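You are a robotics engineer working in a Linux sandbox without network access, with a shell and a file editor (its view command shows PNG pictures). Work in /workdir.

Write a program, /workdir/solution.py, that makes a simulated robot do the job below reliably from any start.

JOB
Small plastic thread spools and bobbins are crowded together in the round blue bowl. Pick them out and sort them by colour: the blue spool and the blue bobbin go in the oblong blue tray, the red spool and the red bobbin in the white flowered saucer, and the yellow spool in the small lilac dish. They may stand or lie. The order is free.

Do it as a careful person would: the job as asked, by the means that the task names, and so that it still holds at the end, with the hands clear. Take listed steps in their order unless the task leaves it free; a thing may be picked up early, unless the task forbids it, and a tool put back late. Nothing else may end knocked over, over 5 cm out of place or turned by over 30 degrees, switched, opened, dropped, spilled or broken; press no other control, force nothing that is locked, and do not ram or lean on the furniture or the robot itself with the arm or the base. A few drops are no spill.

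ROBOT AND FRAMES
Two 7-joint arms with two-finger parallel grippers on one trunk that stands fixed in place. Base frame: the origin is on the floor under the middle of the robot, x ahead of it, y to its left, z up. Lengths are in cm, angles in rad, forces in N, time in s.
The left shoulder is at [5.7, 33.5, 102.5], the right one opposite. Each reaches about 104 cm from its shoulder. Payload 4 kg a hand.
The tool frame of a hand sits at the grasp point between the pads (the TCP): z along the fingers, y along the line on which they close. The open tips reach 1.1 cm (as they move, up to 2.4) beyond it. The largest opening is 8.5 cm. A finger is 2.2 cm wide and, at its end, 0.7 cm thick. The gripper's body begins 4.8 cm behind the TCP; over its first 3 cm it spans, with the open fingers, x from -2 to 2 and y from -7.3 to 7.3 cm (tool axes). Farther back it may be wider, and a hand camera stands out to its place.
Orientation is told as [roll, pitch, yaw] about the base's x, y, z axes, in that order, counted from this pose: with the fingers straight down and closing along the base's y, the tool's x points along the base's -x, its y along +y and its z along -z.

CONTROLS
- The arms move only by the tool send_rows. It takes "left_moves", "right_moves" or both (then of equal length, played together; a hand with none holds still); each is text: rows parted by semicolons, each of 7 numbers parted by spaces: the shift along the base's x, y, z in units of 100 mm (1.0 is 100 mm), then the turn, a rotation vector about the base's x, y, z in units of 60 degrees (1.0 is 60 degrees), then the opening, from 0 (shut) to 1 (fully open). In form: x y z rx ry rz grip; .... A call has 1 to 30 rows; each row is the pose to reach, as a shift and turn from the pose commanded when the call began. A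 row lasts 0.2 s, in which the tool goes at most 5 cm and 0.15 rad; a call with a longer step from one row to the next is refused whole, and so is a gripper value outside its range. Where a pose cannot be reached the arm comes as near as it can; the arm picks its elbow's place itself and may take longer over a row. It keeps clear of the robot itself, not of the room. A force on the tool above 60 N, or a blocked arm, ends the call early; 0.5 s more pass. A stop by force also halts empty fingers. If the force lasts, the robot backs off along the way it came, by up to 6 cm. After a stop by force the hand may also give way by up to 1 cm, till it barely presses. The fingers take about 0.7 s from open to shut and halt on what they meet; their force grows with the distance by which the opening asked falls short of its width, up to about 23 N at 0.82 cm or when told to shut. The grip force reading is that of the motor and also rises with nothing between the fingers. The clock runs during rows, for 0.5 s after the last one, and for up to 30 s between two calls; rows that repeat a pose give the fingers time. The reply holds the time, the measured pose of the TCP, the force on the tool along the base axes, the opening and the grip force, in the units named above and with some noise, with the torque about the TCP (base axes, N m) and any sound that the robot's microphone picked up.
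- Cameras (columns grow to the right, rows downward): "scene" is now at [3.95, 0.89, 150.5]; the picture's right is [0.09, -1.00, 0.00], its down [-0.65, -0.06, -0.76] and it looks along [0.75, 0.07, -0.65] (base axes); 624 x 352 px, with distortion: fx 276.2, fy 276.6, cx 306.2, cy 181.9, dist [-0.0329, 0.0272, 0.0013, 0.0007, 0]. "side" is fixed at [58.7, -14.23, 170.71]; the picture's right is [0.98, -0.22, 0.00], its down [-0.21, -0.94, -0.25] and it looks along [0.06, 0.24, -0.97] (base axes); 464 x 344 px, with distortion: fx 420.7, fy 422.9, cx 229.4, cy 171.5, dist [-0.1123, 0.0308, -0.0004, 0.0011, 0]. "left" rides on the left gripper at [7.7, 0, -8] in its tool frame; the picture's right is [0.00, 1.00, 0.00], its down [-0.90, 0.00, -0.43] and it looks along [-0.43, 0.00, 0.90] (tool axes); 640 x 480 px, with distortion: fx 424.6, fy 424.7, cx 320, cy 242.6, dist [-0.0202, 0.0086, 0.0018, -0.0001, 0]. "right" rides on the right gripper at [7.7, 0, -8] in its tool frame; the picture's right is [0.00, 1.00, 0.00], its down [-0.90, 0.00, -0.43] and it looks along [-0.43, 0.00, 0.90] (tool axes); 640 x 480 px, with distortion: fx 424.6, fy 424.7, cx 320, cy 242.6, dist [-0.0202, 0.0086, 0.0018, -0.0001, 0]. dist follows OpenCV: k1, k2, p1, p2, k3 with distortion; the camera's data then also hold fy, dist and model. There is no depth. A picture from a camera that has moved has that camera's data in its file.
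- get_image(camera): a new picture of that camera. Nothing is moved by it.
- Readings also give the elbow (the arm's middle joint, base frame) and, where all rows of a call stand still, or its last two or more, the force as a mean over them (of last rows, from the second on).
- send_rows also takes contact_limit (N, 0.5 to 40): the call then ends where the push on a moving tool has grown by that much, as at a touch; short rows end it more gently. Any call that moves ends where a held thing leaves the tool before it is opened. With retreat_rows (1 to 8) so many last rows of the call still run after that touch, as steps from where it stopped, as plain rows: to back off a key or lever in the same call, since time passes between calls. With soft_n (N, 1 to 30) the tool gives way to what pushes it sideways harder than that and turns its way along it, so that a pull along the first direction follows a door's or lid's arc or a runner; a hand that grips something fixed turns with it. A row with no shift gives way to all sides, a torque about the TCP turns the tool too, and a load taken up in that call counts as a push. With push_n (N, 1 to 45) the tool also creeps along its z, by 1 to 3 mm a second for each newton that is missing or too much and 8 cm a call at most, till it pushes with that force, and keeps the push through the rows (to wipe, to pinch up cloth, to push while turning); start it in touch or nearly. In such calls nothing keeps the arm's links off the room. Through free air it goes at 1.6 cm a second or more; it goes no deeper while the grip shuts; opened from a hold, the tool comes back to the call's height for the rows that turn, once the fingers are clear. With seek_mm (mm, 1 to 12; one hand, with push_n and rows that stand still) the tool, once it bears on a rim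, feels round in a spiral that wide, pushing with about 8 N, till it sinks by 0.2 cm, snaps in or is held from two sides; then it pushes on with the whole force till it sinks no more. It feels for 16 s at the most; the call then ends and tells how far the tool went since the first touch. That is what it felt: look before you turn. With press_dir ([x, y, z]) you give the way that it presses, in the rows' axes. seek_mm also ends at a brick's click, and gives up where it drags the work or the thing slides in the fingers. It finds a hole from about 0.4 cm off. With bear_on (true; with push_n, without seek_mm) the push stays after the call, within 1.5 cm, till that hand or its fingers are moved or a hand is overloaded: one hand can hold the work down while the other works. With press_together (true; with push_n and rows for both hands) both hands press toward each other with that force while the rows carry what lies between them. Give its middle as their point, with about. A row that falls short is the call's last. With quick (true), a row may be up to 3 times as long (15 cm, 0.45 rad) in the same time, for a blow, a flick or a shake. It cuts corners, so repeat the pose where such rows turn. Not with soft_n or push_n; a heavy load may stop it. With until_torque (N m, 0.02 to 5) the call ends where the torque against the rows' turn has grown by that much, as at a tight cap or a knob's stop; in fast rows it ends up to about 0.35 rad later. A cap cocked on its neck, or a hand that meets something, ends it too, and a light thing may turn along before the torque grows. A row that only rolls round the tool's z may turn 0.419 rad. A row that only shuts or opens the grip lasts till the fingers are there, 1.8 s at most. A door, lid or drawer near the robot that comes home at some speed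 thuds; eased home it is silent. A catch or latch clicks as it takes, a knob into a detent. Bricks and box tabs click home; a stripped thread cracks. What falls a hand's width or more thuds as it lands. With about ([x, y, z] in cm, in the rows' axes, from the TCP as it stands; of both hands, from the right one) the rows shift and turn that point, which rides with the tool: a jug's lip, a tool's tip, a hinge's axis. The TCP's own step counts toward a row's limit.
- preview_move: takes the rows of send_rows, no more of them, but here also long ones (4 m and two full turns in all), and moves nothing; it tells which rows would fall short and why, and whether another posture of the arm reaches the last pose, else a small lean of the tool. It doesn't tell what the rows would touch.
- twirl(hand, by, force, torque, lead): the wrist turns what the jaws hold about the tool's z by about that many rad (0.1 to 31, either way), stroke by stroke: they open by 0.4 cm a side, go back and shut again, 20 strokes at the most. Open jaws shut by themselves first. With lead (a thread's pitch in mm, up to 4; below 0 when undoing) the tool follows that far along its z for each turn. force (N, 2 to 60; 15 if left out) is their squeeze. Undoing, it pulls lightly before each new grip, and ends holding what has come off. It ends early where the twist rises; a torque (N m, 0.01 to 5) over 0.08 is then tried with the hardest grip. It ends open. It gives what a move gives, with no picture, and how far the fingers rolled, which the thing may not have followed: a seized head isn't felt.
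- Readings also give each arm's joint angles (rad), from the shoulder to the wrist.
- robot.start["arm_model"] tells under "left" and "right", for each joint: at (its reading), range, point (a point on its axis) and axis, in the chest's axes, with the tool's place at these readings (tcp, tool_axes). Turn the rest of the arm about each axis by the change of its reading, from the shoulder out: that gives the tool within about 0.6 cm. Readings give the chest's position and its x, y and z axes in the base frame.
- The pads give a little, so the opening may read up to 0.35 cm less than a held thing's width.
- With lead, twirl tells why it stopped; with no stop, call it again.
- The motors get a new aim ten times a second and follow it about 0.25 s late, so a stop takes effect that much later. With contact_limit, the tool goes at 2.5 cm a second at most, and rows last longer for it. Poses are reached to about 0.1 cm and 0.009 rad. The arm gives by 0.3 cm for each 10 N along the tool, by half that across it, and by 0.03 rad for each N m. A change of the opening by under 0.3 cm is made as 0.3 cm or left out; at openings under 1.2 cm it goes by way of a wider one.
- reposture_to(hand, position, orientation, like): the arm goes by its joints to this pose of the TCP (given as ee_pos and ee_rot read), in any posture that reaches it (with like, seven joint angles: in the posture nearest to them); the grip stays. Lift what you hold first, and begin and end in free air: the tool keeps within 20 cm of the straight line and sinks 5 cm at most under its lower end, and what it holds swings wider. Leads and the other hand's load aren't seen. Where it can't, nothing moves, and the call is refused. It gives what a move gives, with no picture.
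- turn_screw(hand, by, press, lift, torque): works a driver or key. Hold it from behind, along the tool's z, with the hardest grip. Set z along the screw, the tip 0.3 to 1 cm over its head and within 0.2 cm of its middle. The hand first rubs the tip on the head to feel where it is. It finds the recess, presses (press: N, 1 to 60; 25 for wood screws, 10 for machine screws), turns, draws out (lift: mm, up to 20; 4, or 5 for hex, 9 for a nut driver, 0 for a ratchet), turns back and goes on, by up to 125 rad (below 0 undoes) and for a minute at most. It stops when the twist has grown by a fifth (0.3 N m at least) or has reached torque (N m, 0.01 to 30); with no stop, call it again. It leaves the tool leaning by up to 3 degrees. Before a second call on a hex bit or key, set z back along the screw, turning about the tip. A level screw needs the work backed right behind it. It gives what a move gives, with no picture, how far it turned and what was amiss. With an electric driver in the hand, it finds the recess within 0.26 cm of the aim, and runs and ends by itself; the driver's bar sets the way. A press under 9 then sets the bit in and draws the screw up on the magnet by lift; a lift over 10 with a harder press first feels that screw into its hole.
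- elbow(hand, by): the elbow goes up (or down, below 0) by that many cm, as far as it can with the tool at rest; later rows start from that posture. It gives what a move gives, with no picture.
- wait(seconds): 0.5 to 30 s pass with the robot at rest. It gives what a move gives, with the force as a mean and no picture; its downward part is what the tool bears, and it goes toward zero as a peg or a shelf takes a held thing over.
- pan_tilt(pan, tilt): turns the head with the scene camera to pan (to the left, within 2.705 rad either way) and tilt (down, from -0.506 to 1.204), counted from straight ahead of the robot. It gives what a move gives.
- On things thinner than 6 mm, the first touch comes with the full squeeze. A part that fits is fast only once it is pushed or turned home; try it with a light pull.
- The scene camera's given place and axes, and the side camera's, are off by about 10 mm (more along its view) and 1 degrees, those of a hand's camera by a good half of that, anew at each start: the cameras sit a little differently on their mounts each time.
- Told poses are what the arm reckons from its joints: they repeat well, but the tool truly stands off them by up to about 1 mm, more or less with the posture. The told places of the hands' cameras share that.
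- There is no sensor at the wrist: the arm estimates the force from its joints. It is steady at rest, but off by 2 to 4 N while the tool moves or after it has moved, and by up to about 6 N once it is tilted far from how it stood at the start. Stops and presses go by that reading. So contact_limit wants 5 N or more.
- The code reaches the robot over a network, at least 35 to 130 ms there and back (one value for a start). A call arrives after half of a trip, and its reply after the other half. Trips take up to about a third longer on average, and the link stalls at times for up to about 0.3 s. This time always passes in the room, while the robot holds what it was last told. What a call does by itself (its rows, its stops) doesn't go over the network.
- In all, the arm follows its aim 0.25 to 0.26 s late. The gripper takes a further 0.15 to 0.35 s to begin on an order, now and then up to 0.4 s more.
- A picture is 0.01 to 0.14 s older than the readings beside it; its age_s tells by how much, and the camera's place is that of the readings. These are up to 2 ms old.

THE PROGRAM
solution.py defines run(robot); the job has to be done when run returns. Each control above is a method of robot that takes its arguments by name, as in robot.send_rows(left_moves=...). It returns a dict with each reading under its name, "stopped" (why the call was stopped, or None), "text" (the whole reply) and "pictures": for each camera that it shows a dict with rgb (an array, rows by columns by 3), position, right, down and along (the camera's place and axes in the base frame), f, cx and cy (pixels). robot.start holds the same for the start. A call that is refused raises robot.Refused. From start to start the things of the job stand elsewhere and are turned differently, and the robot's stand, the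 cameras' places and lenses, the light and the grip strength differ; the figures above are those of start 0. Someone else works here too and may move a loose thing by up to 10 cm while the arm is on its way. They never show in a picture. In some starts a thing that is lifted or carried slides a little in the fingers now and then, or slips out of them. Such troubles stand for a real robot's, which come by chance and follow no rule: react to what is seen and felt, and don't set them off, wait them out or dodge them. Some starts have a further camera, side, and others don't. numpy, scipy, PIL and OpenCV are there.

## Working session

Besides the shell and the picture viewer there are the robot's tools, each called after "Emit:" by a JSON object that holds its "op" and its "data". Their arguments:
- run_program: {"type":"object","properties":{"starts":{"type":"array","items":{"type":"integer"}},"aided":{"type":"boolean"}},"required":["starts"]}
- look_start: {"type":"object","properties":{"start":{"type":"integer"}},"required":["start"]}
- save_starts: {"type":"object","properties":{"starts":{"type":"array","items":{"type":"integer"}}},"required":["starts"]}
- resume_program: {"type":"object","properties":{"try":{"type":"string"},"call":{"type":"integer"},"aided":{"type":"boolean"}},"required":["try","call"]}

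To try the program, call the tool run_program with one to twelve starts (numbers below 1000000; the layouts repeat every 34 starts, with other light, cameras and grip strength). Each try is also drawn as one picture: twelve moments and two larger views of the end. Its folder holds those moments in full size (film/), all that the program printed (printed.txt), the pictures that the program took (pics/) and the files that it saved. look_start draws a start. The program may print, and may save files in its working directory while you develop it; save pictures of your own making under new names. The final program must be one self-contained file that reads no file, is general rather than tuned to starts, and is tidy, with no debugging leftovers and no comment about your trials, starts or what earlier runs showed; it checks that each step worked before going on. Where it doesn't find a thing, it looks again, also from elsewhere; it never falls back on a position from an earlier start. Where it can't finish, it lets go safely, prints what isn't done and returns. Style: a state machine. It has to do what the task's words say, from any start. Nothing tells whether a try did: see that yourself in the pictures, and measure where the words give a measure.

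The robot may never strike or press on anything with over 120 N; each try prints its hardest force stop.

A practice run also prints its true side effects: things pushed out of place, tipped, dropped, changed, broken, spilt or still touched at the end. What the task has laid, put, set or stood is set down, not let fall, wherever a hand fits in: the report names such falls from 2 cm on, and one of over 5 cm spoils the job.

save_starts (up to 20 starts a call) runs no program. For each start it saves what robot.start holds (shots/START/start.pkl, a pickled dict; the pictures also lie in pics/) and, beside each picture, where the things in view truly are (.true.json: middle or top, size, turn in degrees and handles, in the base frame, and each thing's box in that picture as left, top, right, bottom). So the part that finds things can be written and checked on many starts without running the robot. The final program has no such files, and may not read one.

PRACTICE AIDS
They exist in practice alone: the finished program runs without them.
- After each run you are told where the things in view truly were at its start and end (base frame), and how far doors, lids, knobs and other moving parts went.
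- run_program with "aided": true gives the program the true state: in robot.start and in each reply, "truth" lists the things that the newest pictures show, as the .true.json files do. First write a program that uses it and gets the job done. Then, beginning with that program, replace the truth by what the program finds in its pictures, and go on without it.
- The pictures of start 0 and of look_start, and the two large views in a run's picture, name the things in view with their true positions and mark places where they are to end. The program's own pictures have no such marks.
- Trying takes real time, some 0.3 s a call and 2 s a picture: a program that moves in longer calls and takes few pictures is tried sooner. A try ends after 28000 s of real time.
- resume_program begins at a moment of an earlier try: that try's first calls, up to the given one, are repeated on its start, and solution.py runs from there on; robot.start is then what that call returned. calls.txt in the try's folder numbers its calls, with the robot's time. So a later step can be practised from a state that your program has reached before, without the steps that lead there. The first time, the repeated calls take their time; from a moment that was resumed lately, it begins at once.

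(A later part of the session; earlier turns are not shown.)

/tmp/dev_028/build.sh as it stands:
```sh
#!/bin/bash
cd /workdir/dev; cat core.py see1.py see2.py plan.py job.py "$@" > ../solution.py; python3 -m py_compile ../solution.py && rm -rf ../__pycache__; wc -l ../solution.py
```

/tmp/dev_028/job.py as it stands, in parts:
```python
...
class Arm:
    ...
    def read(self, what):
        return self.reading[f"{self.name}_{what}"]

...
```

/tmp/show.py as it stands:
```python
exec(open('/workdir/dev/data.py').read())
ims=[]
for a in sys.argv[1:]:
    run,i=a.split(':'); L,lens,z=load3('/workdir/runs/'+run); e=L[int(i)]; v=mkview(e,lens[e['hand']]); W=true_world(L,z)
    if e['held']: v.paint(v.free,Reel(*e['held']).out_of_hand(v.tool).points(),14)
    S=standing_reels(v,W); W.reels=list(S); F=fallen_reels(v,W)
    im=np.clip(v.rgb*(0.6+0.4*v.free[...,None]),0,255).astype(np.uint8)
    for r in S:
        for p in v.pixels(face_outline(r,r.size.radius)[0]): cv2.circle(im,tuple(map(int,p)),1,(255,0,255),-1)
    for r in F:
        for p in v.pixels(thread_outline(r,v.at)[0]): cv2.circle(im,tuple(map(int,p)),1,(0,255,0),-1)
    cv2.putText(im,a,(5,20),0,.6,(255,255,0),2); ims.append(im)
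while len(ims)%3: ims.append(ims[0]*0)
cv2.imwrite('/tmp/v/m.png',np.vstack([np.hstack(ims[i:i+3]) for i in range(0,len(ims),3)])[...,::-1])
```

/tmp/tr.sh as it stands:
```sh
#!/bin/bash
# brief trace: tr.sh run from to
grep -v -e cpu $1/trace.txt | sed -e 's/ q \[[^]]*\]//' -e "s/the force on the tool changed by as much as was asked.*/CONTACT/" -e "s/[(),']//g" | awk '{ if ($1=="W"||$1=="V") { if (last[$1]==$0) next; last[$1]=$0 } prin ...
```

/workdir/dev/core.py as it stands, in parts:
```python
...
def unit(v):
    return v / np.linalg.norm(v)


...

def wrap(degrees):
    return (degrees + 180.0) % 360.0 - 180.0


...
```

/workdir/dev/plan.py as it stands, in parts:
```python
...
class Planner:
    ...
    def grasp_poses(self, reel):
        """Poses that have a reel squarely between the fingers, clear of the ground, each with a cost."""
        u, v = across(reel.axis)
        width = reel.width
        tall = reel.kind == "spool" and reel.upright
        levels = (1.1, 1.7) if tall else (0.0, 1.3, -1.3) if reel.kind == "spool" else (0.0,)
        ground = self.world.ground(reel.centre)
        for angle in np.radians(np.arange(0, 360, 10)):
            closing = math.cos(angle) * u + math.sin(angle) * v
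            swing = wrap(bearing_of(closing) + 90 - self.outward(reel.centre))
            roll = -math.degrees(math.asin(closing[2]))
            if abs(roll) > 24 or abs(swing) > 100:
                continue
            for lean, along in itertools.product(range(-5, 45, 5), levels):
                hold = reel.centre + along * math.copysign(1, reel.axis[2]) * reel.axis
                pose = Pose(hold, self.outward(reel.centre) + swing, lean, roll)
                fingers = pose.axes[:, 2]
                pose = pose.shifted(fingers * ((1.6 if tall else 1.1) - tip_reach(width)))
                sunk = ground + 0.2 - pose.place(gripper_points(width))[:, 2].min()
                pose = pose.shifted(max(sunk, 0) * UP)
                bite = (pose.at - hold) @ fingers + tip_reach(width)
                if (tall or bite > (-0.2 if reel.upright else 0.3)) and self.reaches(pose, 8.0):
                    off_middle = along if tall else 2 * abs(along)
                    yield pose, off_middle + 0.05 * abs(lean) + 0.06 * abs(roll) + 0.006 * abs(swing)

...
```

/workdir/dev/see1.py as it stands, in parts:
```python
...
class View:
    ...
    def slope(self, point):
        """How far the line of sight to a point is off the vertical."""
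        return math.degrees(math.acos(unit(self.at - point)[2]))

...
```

```bash
cd /workdir; python3 - <<'EOF'
p='dev/core.py'; s=open(p).read()
s=s.replace('''def wrap(degrees):''','''def elevation_of(v):
    return math.degrees(math.atan2(v[2], math.hypot(v[0], v[1])))


def wrap(degrees):''')
open(p,'w').write(s)
p='dev/plan.py'; s=open(p).read()
s=s.replace("roll = -math.degrees(math.asin(closing[2]))","roll = -elevation_of(closing)")
open(p,'w').write(s)
p='dev/see1.py'; s=open(p).read()
s=s.replace("return math.degrees(math.acos(unit(self.at - point)[2]))","return 90.0 - elevation_of(self.at - point)")
open(p,'w').write(s)
EOF
grep -n "asin\|acos\|sqrt" dev/core.py dev/see1.py dev/see2.py dev/plan.py dev/job.py; time python3 /tmp/t_side.py "[(27,v,az,yaw,i) for v,az in (('saucer',105),('tray',180),('dish',200)) for yaw in (0,60,75,90,120) for i in (0,1)]"
```

```text
dev/core.py:117:    return math.sqrt(5.75 ** 2 - (opening / 2 - 0.55) ** 2) - 3.3
dev/core.py:167:        return self.size.length / 2 * rise + self.size.thread_radius * math.sqrt(1 - rise ** 2)
dev/core.py:193:        out = np.sqrt(np.maximum((offset ** 2).sum(-1) - along ** 2, 0)) - self.size.radius
dev/plan.py:37:            droop = (math.acos((FOREARM ** 2 + span ** 2 - UPPER_ARM ** 2) / (2 * FOREARM * span))
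dev/plan.py:38:                     - math.asin(arm[2] / span))
dev/plan.py:65:            aside = math.degrees(math.asin(sight[1]))
(27, 'saucer', 105, 0, 0) left gclr 2.00 lean 0 roll -0 held [0.  0.  1.3] rclr 1.34 rlean 0 1s
(27, 'saucer', 105, 0, 1) left gclr 0.96 lean 10 roll -0 held [-0.  -0.   1.4] rclr 1.38 rlean 10 1s
(27, 'saucer', 105, 60, 0) left gclr 0.60 lean 0 roll -20 held [1.6 0.1 1.8] rclr 1.15 rlean 0 13s
(27, 'saucer', 105, 60, 1) left gclr 0.51 lean 15 roll 20 held [-0.5 -0.   1.9] rclr 1.70 rlean 15 12s
(27, 'saucer', 105, 75, 0) left gclr 0.25 lean 5 roll -20 held [-1.7 -0.5  1.8] rclr 1.25 rlean 5 13s
(27, 'saucer', 105, 75, 1) left gclr 0.25 lean 20 roll 20 held [-0.6  0.1  1.9] rclr 1.59 rlean 20 12s
(27, 'saucer', 105, 90, 0) left gclr 0.30 lean 0 roll -20 held [-0.  -0.5  1.8] rclr 1.21 rlean 0 13s
(27, 'saucer', 105, 90, 1) left gclr -0.21 lean 0 roll -10 held [ 0.  -0.2  1.6] rclr 1.23 rlean 0 12s
(27, 'saucer', 105, 120, 0) left gclr 0.60 lean 0 roll -20 held [-1.7  0.1  1.8] rclr 1.25 rlean 0 12s
(27, 'saucer', 105, 120, 1) right gclr 0.61 lean 20 roll 20 held [-0.3 -0.   2.1] rclr 1.25 rlean 20 13s
(27, 'tray', 180, 0, 0) right gclr 2.00 lean 0 roll -0 held [0.  0.  1.3] rclr 0.54 rlean 0 2s
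(27, 'tray', 180, 0, 1) right gclr 0.91 lean 0 roll -0 held [0.  0.  1.3] rclr 0.54 rlean 0 3s
(27, 'tray', 180, 60, 0) right gclr 0.60 lean 0 roll -20 held [1.7 0.1 1.8] rclr 0.51 rlean 0 15s
(27, 'tray', 180, 60, 1) right gclr 0.51 lean 10 roll 20 held [-0.5 -0.   1.9] rclr 0.80 rlean 22 16s
(27, 'tray', 180, 75, 0) right gclr 0.25 lean 5 roll -20 held [-1.7 -0.5  1.8] rclr 0.78 rlean 17 16s
(27, 'tray', 180, 75, 1) right gclr 0.25 lean 20 roll 20 held [-0.6  0.1  1.9] rclr 0.77 rlean 32 16s
(27, 'tray', 180, 90, 0) right gclr 0.30 lean 0 roll -20 held [ 0.  -0.5  1.8] rclr 0.54 rlean 0 16s
(27, 'tray', 180, 90, 1) right gclr -0.21 lean 0 roll -10 held [ 0.  -0.2  1.6] rclr 0.54 rlean 0 16s
(27, 'tray', 180, 120, 0) right gclr 0.60 lean 0 roll 20 held [ 1.7 -0.1  1.8] rclr 0.51 rlean 0 16s
(27, 'tray', 180, 120, 1) right gclr 0.35 lean 20 roll -0 held [ 0.2 -0.2  1.7] rclr 0.70 rlean 8 16s
(27, 'dish', 200, 0, 0) right gclr 2.00 lean 0 roll -0 held [0.  0.  1.3] rclr -0.26 rlean 24 2s
(27, 'dish', 200, 0, 1) right gclr 0.91 lean 0 roll -0 held [0.  0.  1.3] rclr -0.26 rlean 24 2s
(27, 'dish', 200, 60, 0) right gclr 0.60 lean 0 roll -20 held [1.7 0.1 1.8] rclr -0.26 rlean 12 2s
(27, 'dish', 200, 60, 1) right gclr 0.51 lean 20 roll 20 held [-0.6 -0.   1.9] rclr -0.26 rlean 32 2s
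(27, 'dish', 200, 75, 0) right gclr 0.25 lean 5 roll -20 held [-1.7 -0.5  1.8] rclr -0.26 rlean 29 2s
(27, 'dish', 200, 75, 1) left gclr 0.30 lean 35 roll -20 held [-0.5 -0.2  2.1] rclr -0.26 rlean 50 2s
(27, 'dish', 200, 90, 0) right gclr 0.30 lean 0 roll -20 held [-0.  -0.5  1.8] rclr -0.26 rlean 24 2s
(27, 'dish', 200, 90, 1) right gclr -0.21 lean 0 roll -10 held [ 0.  -0.2  1.6] rclr -0.26 rlean 24 2s
(27, 'dish', 200, 120, 0) right gclr 0.60 lean 0 roll 20 held [ 1.6 -0.1  1.8] rclr -0.26 rlean 12 2s
(27, 'dish', 200, 120, 1) right gclr 0.40 lean 10 roll -10 held [-0.4  0.1  1.7] rclr -0.26 rlean 34 2s
real	2m25.631s
user	4m38.203s
sys	0m0.154s
```

```bash
cd /workdir; dev/build.sh devlog.py drop.py; awk 'length>110' dev/core.py dev/see1.py dev/see2.py dev/plan.py dev/job.py
```

```text
1564 ../solution.py
```

Emit:
{"op": "run_program", "data": {"starts": [91,95,80,84,101,136,137,138], "aided": true}}

```text
start 91: the program ran to its end; ended at 299 s after 148 calls; force stops 0; side effects: none; picture: runs/029_start91/film.png
truly, at the start (base frame, cm): thread spool middle [74.4, -2.9, 78.1], turned -90.0 degrees; bobbin tray top [79.7, -21.3, 75.2], turned 45.0 degrees; thread spool middle [74.4, 2.5, 78.1], turned -90.0 degrees; pin saucer top [74.1, 19.6, 75.6], turned -74.0 degrees; thread spool middle [76.7, -0.2, 78.1], turned -90.0 degrees; lilac dish top [87.0, -5.2, 75.4], turned -90.0 degrees; wound bobbin middle [71.5, -1.8, 76.0], turned -90.0 degrees; wound bobbin middle [71.5, 1.4, 76.0], turned -90.0 degrees; flowered saucer middle [74.1, 19.6, 76.4], turned -74.0 degrees; button bowl middle [74.0, -0.2, 76.7], turned -90.0 degrees; bobbin tray middle [79.7, -21.3, 75.8], turned 45.0 degrees; thread spool middle [87.5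, 9.8, 77.7], turned -90.0 degrees
truly, at the end (base frame, cm): thread spool middle [81.4, -23.1, 78.1], turned -143.0 degrees; bobbin tray top [79.7, -21.3, 75.2], turned 45.0 degrees; thread spool middle [74.1, 21.4, 78.4], turned -39.0 degrees; pin saucer top [74.1, 19.6, 75.6], turned -74.0 degrees; thread spool middle [83.4, -3.3, 77.6], turned -136.0 degrees; lilac dish top [84.3, -3.7, 75.4], turned -92.0 degrees; wound bobbin middle [78.1, -19.8, 76.0], turned -72.0 degrees; wound bobbin middle [74.2, 17.6, 76.2], turned -111.0 degrees; flowered saucer middle [74.1, 19.6, 76.4], turned -74.0 degrees
drop ('spool', 'yellow') 0.0
drop ('bobbin', 'blue') 0.15
All five are sorted.

start 95: the program ran to its end; ended at 321 s after 145 calls; force stops 0; side effects: none; picture: runs/029_start95/film.png
truly, at the start (base frame, cm): thread spool middle [69.4, -7.9, 78.1], turned -90.0 degrees; bobbin tray top [73.3, -27.0, 75.2], turned -70.0 degrees; thread spool middle [69.4, -2.5, 78.1], turned -90.0 degrees; pin saucer top [69.0, 18.7, 75.6], turned 71.0 degrees; thread spool middle [71.7, -5.2, 78.1], turned -90.0 degrees; lilac dish top [81.4, -14.7, 75.4], turned -175.0 degrees; wound bobbin middle [66.5, -6.8, 76.0], turned -90.0 degrees; wound bobbin middle [66.5, -3.6, 76.0], turned -90.0 degrees; bobbin tray middle [73.3, -27.0, 75.8], turned -70.0 degrees; button bowl middle [69.0, -5.2, 76.7], turned -90.0 degrees; flowered saucer middle [69.0, 18.7, 76.4], turned 71.0 degrees; lilac dish middle [81.4, -14.7, 76.1], turned -175.0 degrees
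truly, at the end (base frame, cm): thread spool middle [71.4, -27.8, 78.1], turned -153.0 degrees; bobbin tray top [73.3, -27.1, 75.2], turned -70.0 degrees; thread spool middle [69.0, 19.6, 76.9], turned -102.0 degrees; pin saucer top [69.0, 18.7, 75.6], turned 71.0 degrees; thread spool middle [81.5, -14.7, 78.1], turned -76.0 degrees; lilac dish top [81.4, -14.7, 75.4], turned -175.0 degrees; wound bobbin middle [75.3, -26.2, 76.0], turned -94.0 degrees; wound bobbin middle [68.7, 16.5, 76.2], turned -136.0 degrees; bobbin tray middle [73.3, -27.1, 75.8], turned -70.0 degrees; flowered saucer middle [69.0, 18.7, 76.4], turned 71.0 degrees
drop ('spool', 'red') 0.4
drop ('bobbin', 'red') 0.13
All five are sorted.

start 80: the program ran to its end; ended at 317 s after 144 calls; force stops 0; side effects: none; picture: runs/029_start80/film.png
truly, at the start (base frame, cm): thread spool middle [74.4, -2.9, 78.1], turned -90.0 degrees; bobbin tray top [76.0, -14.7, 75.2], turned 172.0 degrees; thread spool middle [74.4, 2.5, 78.1], turned -90.0 degrees; pin saucer top [80.1, 27.8, 75.6], turned -10.0 degrees; thread spool middle [76.7, -0.2, 78.1], turned -90.0 degrees; lilac dish top [87.0, -5.2, 75.4], turned -90.0 degrees; wound bobbin middle [71.5, -1.8, 76.0], turned -90.0 degrees; wound bobbin middle [71.5, 1.4, 76.0], turned -90.0 degrees
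truly, at the end (base frame, cm): thread spool middle [75.7, -15.5, 76.6], turned -46.0 degrees; bobbin tray top [76.0, -14.5, 75.2], turned 172.0 degrees; thread spool middle [80.1, 29.6, 78.4], turned -32.0 degrees; pin saucer top [80.1, 27.8, 75.6], turned -10.0 degrees; thread spool middle [86.9, -5.4, 77.5], turned -63.0 degrees; lilac dish top [86.9, -5.5, 75.4], turned -90.0 degrees; wound bobbin middle [76.4, -11.4, 76.0], turned 0.0 degrees; wound bobbin middle [78.9, 26.4, 76.2], turned -59.0 degrees; flowered saucer middle [80.1, 27.8, 76.4], turned -10.0 degrees
drop ('spool', 'blue') 0.54
drop ('spool', 'yellow') 0.1
All five are sorted.

start 84: the program ran to its end; ended at 350 s after 160 calls; force stops 0; side effects: none; picture: runs/029_start84/film.png
truly, at the start (base frame, cm): thread spool middle [64.4, 2.1, 78.1], turned -90.0 degrees; bobbin tray top [73.3, -8.4, 75.2], turned 75.0 degrees; thread spool middle [64.4, 7.5, 78.1], turned -90.0 degrees; pin saucer top [63.3, 28.9, 75.6], turned -104.0 degrees; thread spool middle [66.7, 4.8, 78.1], turned -90.0 degrees; lilac dish top [75.5, 2.1, 75.4], turned -78.0 degrees; wound bobbin middle [61.5, 3.2, 76.0], turned -90.0 degrees; wound bobbin middle [61.5, 6.4, 76.0], turned -90.0 degrees; flowered saucer middle [63.3, 28.9, 76.4], turned -104.0 degrees; bobbin tray middle [73.3, -8.4, 75.8], turned 75.0 degrees; button bowl middle [64.0, 4.8, 76.7], turned -90.0 degrees; thread spool middle [77.5, 14.8, 77.7], turned -90.0 degrees; lilac dish middle [75.5, 2.1, 76.1], turned -78.0 degrees
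truly, at the end (base frame, cm): thread spool middle [75.4, -9.1, 78.1], turned -139.0 degrees; bobbin tray top [73.3, -8.4, 75.2], turned 75.0 degrees; thread spool middle [64.8, 28.9, 77.0], turned -32.0 degrees; pin saucer top [63.3, 28.9, 75.6], turned -105.0 degrees; thread spool middle [75.6, 2.1, 78.1], turned -93.0 degrees; lilac dish top [75.5, 2.1, 75.4], turned -78.0 degrees; wound bobbin middle [71.1, -8.1, 76.0], turned -102.0 degrees; wound bobbin middle [62.1, 30.1, 76.2], turned 169.0 degrees; flowered saucer middle [63.3, 28.9, 76.4], turned -105.0 degrees
drop ('spool', 'red') 0.0
drop ('spool', 'yellow') 0.0
All five are sorted.

start 101: the program ran to its end; ended at 310 s after 149 calls; force stops 0; side effects: none; picture: runs/029_start101/film.png
truly, at the start (base frame, cm): thread spool middle [69.4, -7.9, 78.1], turned -90.0 degrees; bobbin tray top [74.0, -21.8, 75.2], turned -116.0 degrees; thread spool middle [69.4, -2.5, 78.1], turned -90.0 degrees; pin saucer top [70.3, 20.6, 75.6], turned 138.0 degrees; thread spool middle [71.7, -5.2, 78.1], turned -90.0 degrees; lilac dish top [82.0, -10.2, 75.4], turned -90.0 degrees; wound bobbin middle [66.5, -6.8, 76.0], turned -90.0 degrees; wound bobbin middle [66.5, -3.6, 76.0], turned -90.0 degrees; flowered saucer middle [70.3, 20.6, 76.4], turned 138.0 degrees; bobbin tray middle [74.0, -21.8, 75.8], turned -116.0 degrees; button bowl middle [69.0, -5.2, 76.7], turned -90.0 degrees
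truly, at the end (base frame, cm): thread spool middle [75.8, -22.6, 78.1], turned -139.0 degrees; bobbin tray top [74.0, -21.8, 75.2], turned -116.0 degrees; thread spool middle [70.4, 22.6, 78.4], turned -49.0 degrees; pin saucer top [70.3, 20.6, 75.6], turned 138.0 degrees; thread spool middle [81.9, -10.1, 78.1], turned -89.0 degrees; lilac dish top [82.0, -10.2, 75.4], turned -90.0 degrees; wound bobbin middle [72.1, -20.8, 76.0], turned -148.0 degrees; wound bobbin middle [70.3, 18.8, 76.2], turned -127.0 degrees; flowered saucer middle [70.3, 20.6, 76.4], turned 138.0 degrees; bobbin tray middle [74.0, -21.8, 75.8], turned -116.0 degrees
drop ('spool', 'blue') 0.0
drop ('bobbin', 'blue') 0.35
All five are sorted.

start 136: the program ran to its end; ended at 687 s after 244 calls; force stops 0; side effects: button bowl was pushed out of place; picture: runs/029_start136/film.png
truly, at the start (base frame, cm): thread spool middle [69.4, -2.9, 78.1], turned -90.0 degrees; bobbin tray top [77.0, -18.9, 75.2], turned -96.0 degrees; thread spool middle [69.4, 2.5, 78.1], turned -90.0 degrees; pin saucer top [68.1, 22.1, 75.6], turned -75.0 degrees; thread spool middle [71.7, -0.2, 78.1], turned -90.0 degrees; lilac dish top [82.0, -5.2, 75.4], turned -90.0 degrees; wound bobbin middle [66.5, -1.8, 76.0], turned -90.0 degrees; wound bobbin middle [66.5, 1.4, 76.0], turned -90.0 degrees; flowered saucer middle [68.1, 22.1, 76.4], turned -75.0 degrees; button bowl middle [69.0, -0.2, 76.7], turned -90.0 degrees; bobbin tray middle [77.0, -18.9, 75.8], turned -96.0 degrees; thread spool middle [82.5, 9.8, 77.7], turned -90.0 degrees
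truly, at the end (base frame, cm): thread spool middle [79.5, -19.3, 76.6], turned 163.0 degrees; bobbin tray top [77.0, -18.9, 75.2], turned -96.0 degrees; thread spool middle [68.2, 22.8, 76.9], turned -35.0 degrees; pin saucer top [68.1, 22.1, 75.6], turned -75.0 degrees; thread spool middle [82.0, -5.2, 78.1], turned -69.0 degrees; lilac dish top [82.0, -5.2, 75.4], turned -90.0 degrees; wound bobbin middle [75.4, -18.2, 76.0], turned -80.0 degrees; wound bobbin middle [69.5, 20.7, 76.2], turned -107.0 degrees; flowered saucer middle [68.1, 22.1, 76.4], turned -75.0 degrees; button bowl middle [73.2, -16.3, 78.3], turned -82.0 degrees
drop ('spool', 'blue') 0.3
drop ('spool', 'red') 0.16
Not done: the blue bobbin is not seen in the tray.

start 137: the program ran to its end; ended at 291 s after 133 calls; force stops 0; side effects: none; picture: runs/029_start137/film.png
truly, at the start (base frame, cm): thread spool middle [64.4, -7.9, 78.1], turned -90.0 degrees; bobbin tray top [70.0, -23.8, 75.2], turned 16.0 degrees; thread spool middle [64.4, -2.5, 78.1], turned -90.0 degrees; pin saucer top [66.9, 19.6, 75.6], turned 110.0 degrees; thread spool middle [66.7, -5.2, 78.1], turned -90.0 degrees; lilac dish top [76.9, -12.4, 75.4], turned -176.0 degrees; wound bobbin middle [61.5, -6.8, 76.0], turned -90.0 degrees; wound bobbin middle [61.5, -3.6, 76.0], turned -90.0 degrees; flowered saucer middle [66.9, 19.6, 76.4], turned 110.0 degrees; bobbin tray middle [70.0, -23.8, 75.8], turned 16.0 degrees; button bowl middle [64.0, -5.2, 76.7], turned -90.0 degrees; thread spool middle [77.5, 4.8, 77.7], turned -90.0 degrees; lilac dish middle [76.9, -12.4, 76.1], turned -176.0 degrees; lint roller middle [85.0, 32.0, 77.6], turned -87.0 degrees
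truly, at the end (base frame, cm): thread spool middle [70.6, -26.0, 78.1], turned -151.0 degrees; bobbin tray top [70.0, -23.8, 75.2], turned 16.0 degrees; thread spool middle [67.3, 19.4, 76.9], turned 143.0 degrees; pin saucer top [66.9, 19.6, 75.6], turned 110.0 degrees; thread spool middle [76.7, -12.5, 77.0], turned -64.0 degrees; lilac dish top [76.7, -12.5, 75.4], turned -177.0 degrees; wound bobbin middle [69.3, -21.9, 76.0], turned -153.0 degrees; wound bobbin middle [65.4, 20.8, 76.2], turned -79.0 degrees; bobbin tray middle [70.0, -23.8, 75.8], turned 16.0 degrees; flowered saucer middle [66.9, 19.6, 76.4], turned 110.0 degrees
drop ('spool', 'red') 0.71
drop ('spool', 'yellow') 0.64
All five are sorted.

start 138: the program ran to its end; ended at 311 s after 147 calls; force stops 0; side effects: none; picture: runs/029_start138/film.png
truly, at the start (base frame, cm): thread spool middle [64.4, 2.1, 78.1], turned -90.0 degrees; bobbin tray top [67.8, -13.6, 75.2], turned 50.0 degrees; thread spool middle [64.4, 7.5, 78.1], turned -90.0 degrees; pin saucer top [65.1, 30.9, 75.6], turned 71.0 degrees; thread spool middle [66.7, 4.8, 78.1], turned -90.0 degrees; lilac dish top [77.0, -0.2, 75.4], turned -90.0 degrees; wound bobbin middle [61.5, 3.2, 76.0], turned -90.0 degrees; wound bobbin middle [61.5, 6.4, 76.0], turned -90.0 degrees; bobbin tray middle [67.8, -13.6, 75.8], turned 50.0 degrees; button bowl middle [64.0, 4.8, 76.7], turned -90.0 degrees; lilac dish middle [77.0, -0.2, 76.1], turned -90.0 degrees; flowered saucer middle [65.1, 30.9, 76.4], turned 71.0 degrees; thread spool middle [77.5, 14.8, 77.7], turned -90.0 degrees
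truly, at the end (base frame, cm): thread spool middle [69.5, -14.9, 78.1], turned -123.0 degrees; bobbin tray top [67.8, -13.6, 75.2], turned 50.0 degrees; thread spool middle [65.2, 32.8, 78.4], turned -40.0 degrees; pin saucer top [65.1, 30.9, 75.6], turned 71.0 degrees; thread spool middle [77.0, -0.2, 78.1], turned -79.0 degrees; lilac dish top [77.0, -0.2, 75.4], turned -90.0 degrees; wound bobbin middle [66.1, -12.2, 76.0], turned -159.0 degrees; wound bobbin middle [65.1, 28.9, 76.2], turned 167.0 degrees; flowered saucer middle [65.1, 30.9, 76.4], turned 71.0 degrees; bobbin tray middle [67.8, -13.6, 75.8], turned 50.0 degrees
drop ('spool', 'blue') 0.0
drop ('bobbin', 'red') 0.55
All five are sorted.
```

```bash
cd /workdir; /tmp/tr.sh runs/029_start136 1 1000 240 | awk '/DROP/{f=1} f' | grep -n "" | sed -n '1,230p' | awk '/bobbin blue/{f=1} f' | head -120
```

```text
163:approach bobbin blue tray right
164:    324.4 send right pos [63.25 -3.28 87.54] open 8.51 F [-0.5 0.7 -0.5]  
165:    pic 34
166:      W b blue [66.6 -1.7 76.0] | s green [82.7 9.9 77.8] | s blue [75.7 -5.2 76.3] ax[-0.82 -0.57 0.0] | s yellow [82.2 -5.2 78.2] | s red [68.3 22.9 76.9] ax[0.58 0.82 0.0] | b red [69.7 20.9 76.2]
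167:      V bowl [69.06 -0.05 75.03] 0 | dish [82.18 -5.16 75.03] 0 | tray [77.19 -18.91 75.03] -6 | saucer [68.27 22.32 75.03] 0
168:hover bobbin blue tray right
169:    328.2 send right pos [66.34 -1.72 84.55] open 2.89 F [0.3 -0.8 0.6]  
170:    pic 35
171:      W b blue [66.6 -1.7 76.0] | s green [82.7 9.9 77.8] | s blue [75.8 -5.2 76.3] ax[-0.82 -0.57 0.0] | s yellow [82.2 -5.2 78.2] | s red [68.3 22.9 76.9] ax[0.58 0.82 0.0] | b red [69.7 20.9 76.2]
172:      V bowl [69.14 -0.07 75.03] 0 | dish [82.18 -5.16 75.03] 0 | tray [77.19 -18.91 75.03] -6 | saucer [68.27 22.32 75.03] 0
173:      G [66.55 -1.76 78.15] b30 l5 r-0 o2.9 c0.54
174:descend bobbin blue tray right
175:    332.0 send right pos [66.41 -1.71 78.12] open 2.89 F [0.0 -0.1 0.5]  
176:grasp bobbin blue tray right
177:    333.6 send right pos [66.41 -1.71 78.13] open 1.96 F [0.0 0.0 0.9]  
178:      H [-0.07 -0.    2.12] [-0.09 -0.    1.  ] {blue: 40}
179:lift bobbin blue tray right
180:    335.2 send right pos [66.41 -1.69 82.26] open 1.96 F [-0.4 0.2 1.0]  
181:    pic 36
182:      W s green [82.7 9.9 77.8] | s blue [75.8 -5.2 76.3] ax[-0.82 -0.57 0.0] | s yellow [82.2 -5.2 78.2] | s red [68.3 22.9 76.9] ax[0.58 0.82 0.0] | b red [69.7 20.9 76.2]
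183:      V bowl [69.15 -0.08 75.03] 0 | dish [82.18 -5.16 75.03] 0 | tray [77.19 -18.91 75.03] -6 | saucer [68.27 22.32 75.03] 0
184:      H [-0.07 -0.    2.12] [-0.09 -0.    1.  ] {blue: 421}
185:carry bobbin blue tray right
186:    339.4 send right pos [78.94 -19.37 82.39] open 1.96 F [0.1 0.8 0.3]  
187:    pic 37
188:      R [ 79.07 -19.4   78.04] b41 l13 o2.7 c0.67
189:      H [-0.07 -0.    2.12] [-0.09 -0.    1.  ] {blue: 627}
190:set_down bobbin blue tray right
191:    341.7 send right pos [79.02 -19.34 79.04] open 1.96 F [-0.4 -0.5 0.6]  
192:    343.9 send right pos [79.05 -19.31 78.15] open 2.0 F [-0.2 0.1 1.4] stopped in row 8 right hand: CONTACT
193:    345.5 send right pos [78.92 -19.31 78.13] open 2.66 F [-0.1 -0.2 0.4]  
194:    347.0 send right pos [79.0 -19.34 84.54] open 2.66 F [-0.4 0.3 -0.5]  
195:verify bobbin blue tray right
196:    349.0 send right pos [75.71 -19.82 87.58] open 8.51 F [0.2 -0.3 0.5]  
197:    pic 38
198:      W s green [82.7 9.9 77.8] | s blue [75.6 -5.0 76.3] ax[-0.83 -0.56 0.0] | s yellow [82.2 -5.1 78.2] | s red [68.3 22.9 76.9] ax[0.58 0.82 0.0] | b red [69.7 20.9 76.2] | b blue [79.3 -19.0 75.8]
199:      V bowl [69.15 -0.08 75.03] 0 | dish [82.16 -5.05 75.03] 0 | tray [77.09 -18.79 75.03] -6 | saucer [68.27 22.32 75.03] 0
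200:choose bobbin blue tray right
201:approach spool blue tray right
202:    362.1 send right pos [72.21 -6.42 90.04] open 8.51 F [0.3 0.2 -0.4]  
203:    pic 39
204:      W s green [82.7 9.9 77.8] | s blue [75.6 -5.1 76.3] ax[-0.83 -0.55 0.0] | s yellow [82.2 -5.1 78.2] | s red [68.3 22.9 76.9] ax[0.58 0.82 0.0] | b red [69.7 20.9 76.2] | b blue [79.3 -19.2 75.8]
205:      V bowl [69.1 -0.11 75.03] 0 | dish [82.17 -5.13 75.03] 0 | tray [77.09 -18.79 75.03] -6 | saucer [68.27 22.32 75.03] 0
206:hover spool blue tray right
207:    372.9 send right pos [75.14 -5.3 84.52] open 4.22 F [-0.3 0.6 0.7]  
208:    pic 40
209:      W s green [82.7 9.9 77.8] | s blue [75.6 -5.1 76.3] ax[-0.83 -0.55 0.0] | s yellow [82.2 -5.2 78.2] | s red [68.3 22.9 76.9] ax[0.58 0.82 0.0] | b red [69.7 20.9 76.2] | b blue [79.3 -19.2 75.8]
210:      V bowl [69.11 -0.11 75.03] 0 | dish [82.17 -5.18 75.03] 0 | tray [77.09 -18.79 75.03] -6 | saucer [68.27 22.32 75.03] 0
211:      G [75.2  -5.28 78.23] b34 l20 r10 o4.2 c-0.25
212:descend spool blue tray right
213:    376.3 send right pos [75.12 -5.34 79.84] open 4.22 F [-0.2 -0.5 0.4] stopped in row 12 right hand: CONTACT
214:    377.6 send right pos [75.06 -5.32 84.6] open 4.22 F [-0.4 0.7 -0.8]  
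215:choose spool blue tray right
216:approach spool blue tray right
217:    390.4 send right pos [72.3 -6.45 92.63] open 8.51 F [-0.6 0.9 0.9]  
218:    pic 41
219:      W s green [82.7 9.9 77.8] | s blue [75.6 -5.1 76.3] ax[-0.83 -0.55 0.0] | s yellow [82.1 -5.1 78.2] | s red [68.3 22.9 76.9] ax[0.58 0.82 0.0] | b red [69.7 20.9 76.2] | b blue [79.3 -19.2 75.8]
220:      V bowl [69.41 -0.23 75.03] 0 | dish [82.17 -5.13 75.03] 0 | tray [77.2 -18.95 75.03] -6 | saucer [68.27 22.32 75.03] 0
221:hover spool blue tray right
222:    402.0 send right pos [73.98 -6.04 84.57] open 4.22 F [0.0 0.3 -0.7]  
223:    pic 42
224:      W s green [82.7 9.9 77.8] | s blue [75.7 -5.1 76.3] ax[-0.82 -0.57 0.0] | s yellow [82.2 -5.2 78.2] | s red [68.3 22.9 76.9] ax[0.58 0.82 0.0] | b red [69.7 20.9 76.2] | b blue [79.3 -19.2 75.8]
225:      V bowl [69.45 -0.22 75.03] 0 | dish [82.2 -5.17 75.03] 0 | tray [77.2 -18.95 75.03] -6 | saucer [68.27 22.32 75.03] 0
226:      G [74.12 -6.12 78.15] b34 l10 r10 o4.2 c0.20
227:descend spool blue tray right
228:    406.0 send right pos [74.06 -6.08 78.26] open 4.22 F [-1.2 0.7 1.5]  
229:grasp spool blue tray right
230:    412.0 send right pos [74.12 -6.09 78.27] open 3.07 F [0.8 0.7 2.9]  
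```

View /workdir/runs/029_start136/film.png

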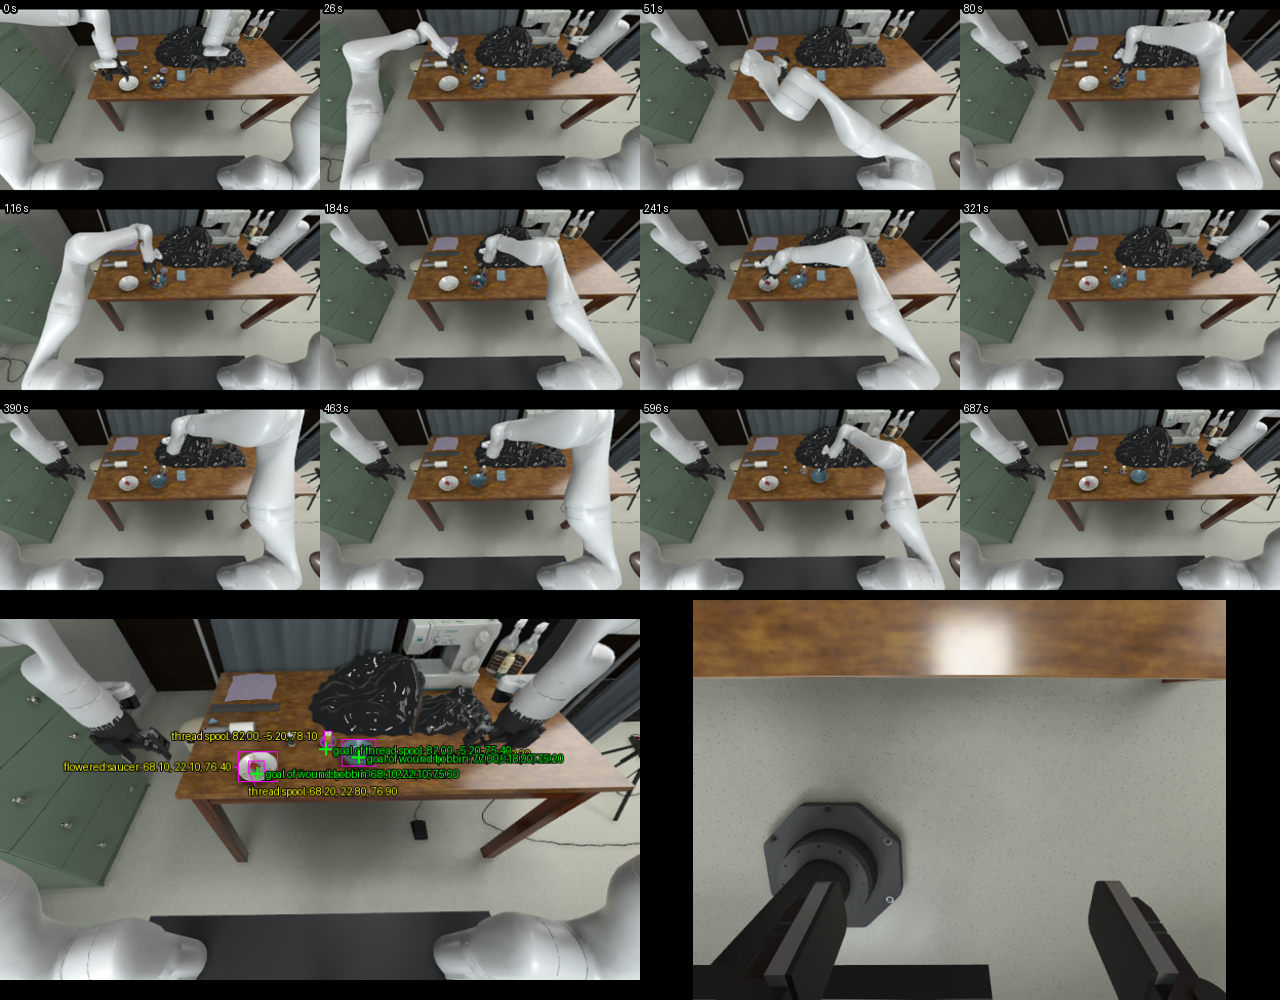

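```bash
cd /workdir; /tmp/tr.sh runs/029_start136 1 1000 240 | awk '/DROP/{f=1} f' | sed -n '225,345p' | grep -v "^      W"| cut -c1-150; python3 /tmp/show.py 029_start136:39 029_start136:40 029_start136:42 029_start136:44 029_start136:46 029_start136:47
```

```text
      V bowl [69.45 -0.22 75.03] 0 | dish [82.2 -5.17 75.03] 0 | tray [77.2 -18.95 75.03] -6 | saucer [68.27 22.32 75.03] 0
      G [74.12 -6.12 78.15] b34 l10 r10 o4.2 c0.20
descend spool blue tray right
    406.0 send right pos [74.06 -6.08 78.26] open 4.22 F [-1.2 0.7 1.5]  
grasp spool blue tray right
    412.0 send right pos [74.12 -6.09 78.27] open 3.07 F [0.8 0.7 2.9]  
    413.6 send right pos [74.12 -6.09 78.19] open 4.14 F [0.0 0.8 0.6]  
    415.3 send right pos [74.11 -6.11 84.63] open 4.14 F [-1.4 -0.1 -0.3]  
choose spool blue tray right
approach spool blue tray right
    428.0 send right pos [72.35 -6.45 87.63] open 8.51 F [0.2 -0.2 0.5]  
    pic 43
      V bowl [70.36 -0.06 75.03] 0 | dish [82.18 -5.1 75.03] 0 | tray [77.2 -18.95 75.03] -6 | saucer [68.27 22.32 75.03] 0
hover spool blue tray right
    437.9 send right pos [74.5 -5.75 84.55] open 4.22 F [-0.2 -0.2 -0.1]  
    pic 44
      V bowl [70.41 -0.07 75.03] 0 | dish [82.2 -5.16 75.03] 0 | tray [77.2 -18.95 75.03] -6 | saucer [68.27 22.32 75.03] 0
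      G [74.46 -5.85 78.15] b35 l10 r10 o4.2 c0.60
descend spool blue tray right
    441.8 send right pos [74.42 -5.83 78.15] open 4.22 F [0.0 0.3 -0.3]  
grasp spool blue tray right
    447.8 send right pos [74.41 -5.82 78.21] open 3.15 F [0.3 0.8 1.7]  
    449.4 send right pos [74.4 -5.83 78.14] open 4.14 F [0.6 0.5 -0.7]  
    450.9 send right pos [74.39 -5.83 84.56] open 4.14 F [0.1 0.8 -0.5]  
choose spool blue tray right
approach spool blue tray right
    463.5 send right pos [72.4 -6.47 90.14] open 8.51 F [0.4 0.0 0.6]  
    pic 45
      V bowl [70.56 0.18 75.03] 0 | dish [82.16 -5.11 75.03] 0 | tray [77.19 -18.92 75.03] -6 | saucer [68.27 22.32 75.03] 0
hover spool blue tray right
    473.7 send right pos [74.96 -5.63 84.6] open 4.22 F [0.3 -0.7 -1.3]  
    pic 46
      V bowl [70.58 0.19 75.03] 0 | dish [82.18 -5.13 75.03] 0 | tray [77.19 -18.92 75.03] -6 | saucer [68.27 22.32 75.03] 0
      G [75.02 -5.68 78.23] b36 l20 r10 o4.2 c0.37
descend spool blue tray right
    477.5 send right pos [75.04 -5.71 78.24] open 4.22 F [0.6 0.1 0.6]  
grasp spool blue tray right
    483.4 send right pos [75.06 -5.68 78.39] open 3.11 F [1.5 0.9 2.4]  
    485.0 send right pos [75.01 -5.67 78.26] open 4.22 F [0.3 1.0 -0.4]  
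    486.6 send right pos [74.98 -5.69 84.63] open 4.22 F [-0.3 -0.4 -0.9]  
choose spool blue tray right
approach spool blue tray right
    498.1 send right pos [72.36 -6.68 92.63] open 8.51 F [-0.6 -0.5 0.1]  
    pic 47
      V dish [82.16 -5.12 75.03] 0 | tray [77.2 -18.93 75.03] -6 | saucer [68.27 22.32 75.03] 0 | bowl [71.55 0.66 75.03] 0
hover spool blue tray right
    508.6 send right pos [75.24 -5.64 84.58] open 4.25 F [0.4 -0.3 -0.5]  
    pic 48
      V dish [82.18 -5.13 75.03] 0 | tray [77.2 -18.93 75.03] -6 | saucer [68.27 22.32 75.03] 0 | bowl [71.57 0.68 75.03] 0
      G [75.3  -5.65 78.23] b36 l20 r10 o4.2 c0.56
descend spool blue tray right
    512.3 send right pos [75.33 -5.62 78.27] open 4.25 F [0.4 -0.4 0.3]  
grasp spool blue tray right
    518.2 send right pos [75.26 -5.64 78.36] open 3.07 F [-1.3 0.0 0.4]  
    519.8 send right pos [75.28 -5.65 78.26] open 4.14 F [-0.6 -0.2 -0.5]  
    521.4 send right pos [75.29 -5.66 84.56] open 4.14 F [-0.9 -0.4 -0.8]  
choose spool blue tray right
approach spool blue tray right
    533.5 send right pos [72.38 -6.8 87.6] open 8.47 F [-0.8 0.0 0.4]  
    pic 49
      V dish [82.16 -5.13 75.03] 0 | tray [77.2 -18.93 75.03] -6 | saucer [68.27 22.32 75.03] 0 | bowl [71.64 0.6 75.03] 0
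hover spool blue tray right
    543.6 send right pos [75.57 -5.55 84.52] open 4.22 F [-0.1 0.5 0.1]  
    pic 50
      V dish [82.15 -5.18 75.03] 0 | tray [77.2 -18.93 75.03] -6 | saucer [68.27 22.32 75.03] 0 | bowl [71.65 0.58 75.03] 0
      G [75.59 -5.59 78.23] b37 l20 r10 o4.2 c0.55
descend spool blue tray right
    547.2 send right pos [75.6 -5.63 78.26] open 4.22 F [-0.7 -0.2 0.0]  
grasp spool blue tray right
    553.2 send right pos [75.57 -5.63 78.29] open 2.96 F [-1.6 0.2 1.0]  
      H [-0.56  0.    1.82] [0.94 0.   0.34] {blue: 40}
lift spool blue tray right
    554.8 send right pos [75.56 -5.64 82.67] open 2.96 F [-0.8 0.3 -2.4]  
    pic 51
      V dish [82.18 -5.17 75.03] 0 | tray [77.2 -18.93 75.03] -6 | saucer [68.27 22.32 75.03] 0
      H [-0.56  0.    1.82] [0.94 0.   0.34] {blue: 5953}
carry spool blue tray right
    559.0 send right pos [75.05 -18.76 82.79] open 3.0 F [-0.1 -0.3 -1.6]  
    pic 52
      R [ 75.01 -18.78  78.38] b87 l20 o3.9 c0.35
      H [-0.56  0.    1.82] [0.94 0.   0.34] {blue: 14244}
set_down spool blue tray right
    561.4 send right pos [75.1 -18.79 80.58] open 2.96 F [0.1 0.5 0.6] stopped in row 7 right hand: CONTACT
      H [-0.93 -0.01  2.85] [0.94 0.   0.34] {blue: 14244}
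look_again spool blue tray right
    565.0 send right pos [68.68 -20.59 84.05] open 3.0 F [0.2 0.1 -2.2]  
    566.9 send right pos [68.71 -20.63 92.47] open 3.0 F [0.5 -0.5 -2.7]  
    pic 53
      V dish [82.12 -5.07 75.03] 0 | tray [77.28 -18.8 75.03] -6 | saucer [68.27 22.32 75.03] 0
      H [-0.93 -0.01  2.85] [0.94 0.   0.34] {blue: 22005}
carry spool blue tray right
    572.2 send right pos [79.44 -19.14 84.02] open 2.96 F [1.3 0.0 -1.8]  
    pic 54
      V dish [82.12 -5.07 75.03] 0 | saucer [68.27 22.32 75.03] 0
      R [ 79.45 -19.12  79.48] b71 l20 o3.9 c0.32
      H [-0.93 -0.01  2.85] [0.94 0.   0.34] {blue: 29397}
carry spool blue tray right
      R [ 79.45 -19.12  79.48] b71 l20 o3.9 c0.32
      H [-0.93 -0.01  2.85] [0.94 0.   0.34] {blue: 29397}
look_again spool blue tray right
    575.5 send right pos [68.72 -20.67 84.06] open 2.96 F [1.0 -0.6 -1.5]  
    577.4 send right pos [68.73 -20.64 92.49] open 2.96 F [-0.2 -0.6 -3.4]  
    pic 55
      V dish [82.13 -5.11 75.03] 0 | saucer [68.27 22.32 75.03] 0 | tray [77.28 -18.83 75.03] -6
      H [-0.93 -0.01  2.85] [0.94 0.   0.34] {blue: 37260}
carry spool blue tray right
    582.6 send right pos [79.4 -19.11 84.04] open 2.96 F [-0.9 0.6 -1.4]  
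    pic 56
      V dish [82.13 -5.11 75.03] 0 | saucer [68.27 22.32 75.03] 0
      R [ 79.45 -19.15  79.48] b71 l20 o3.9 c0.32
```

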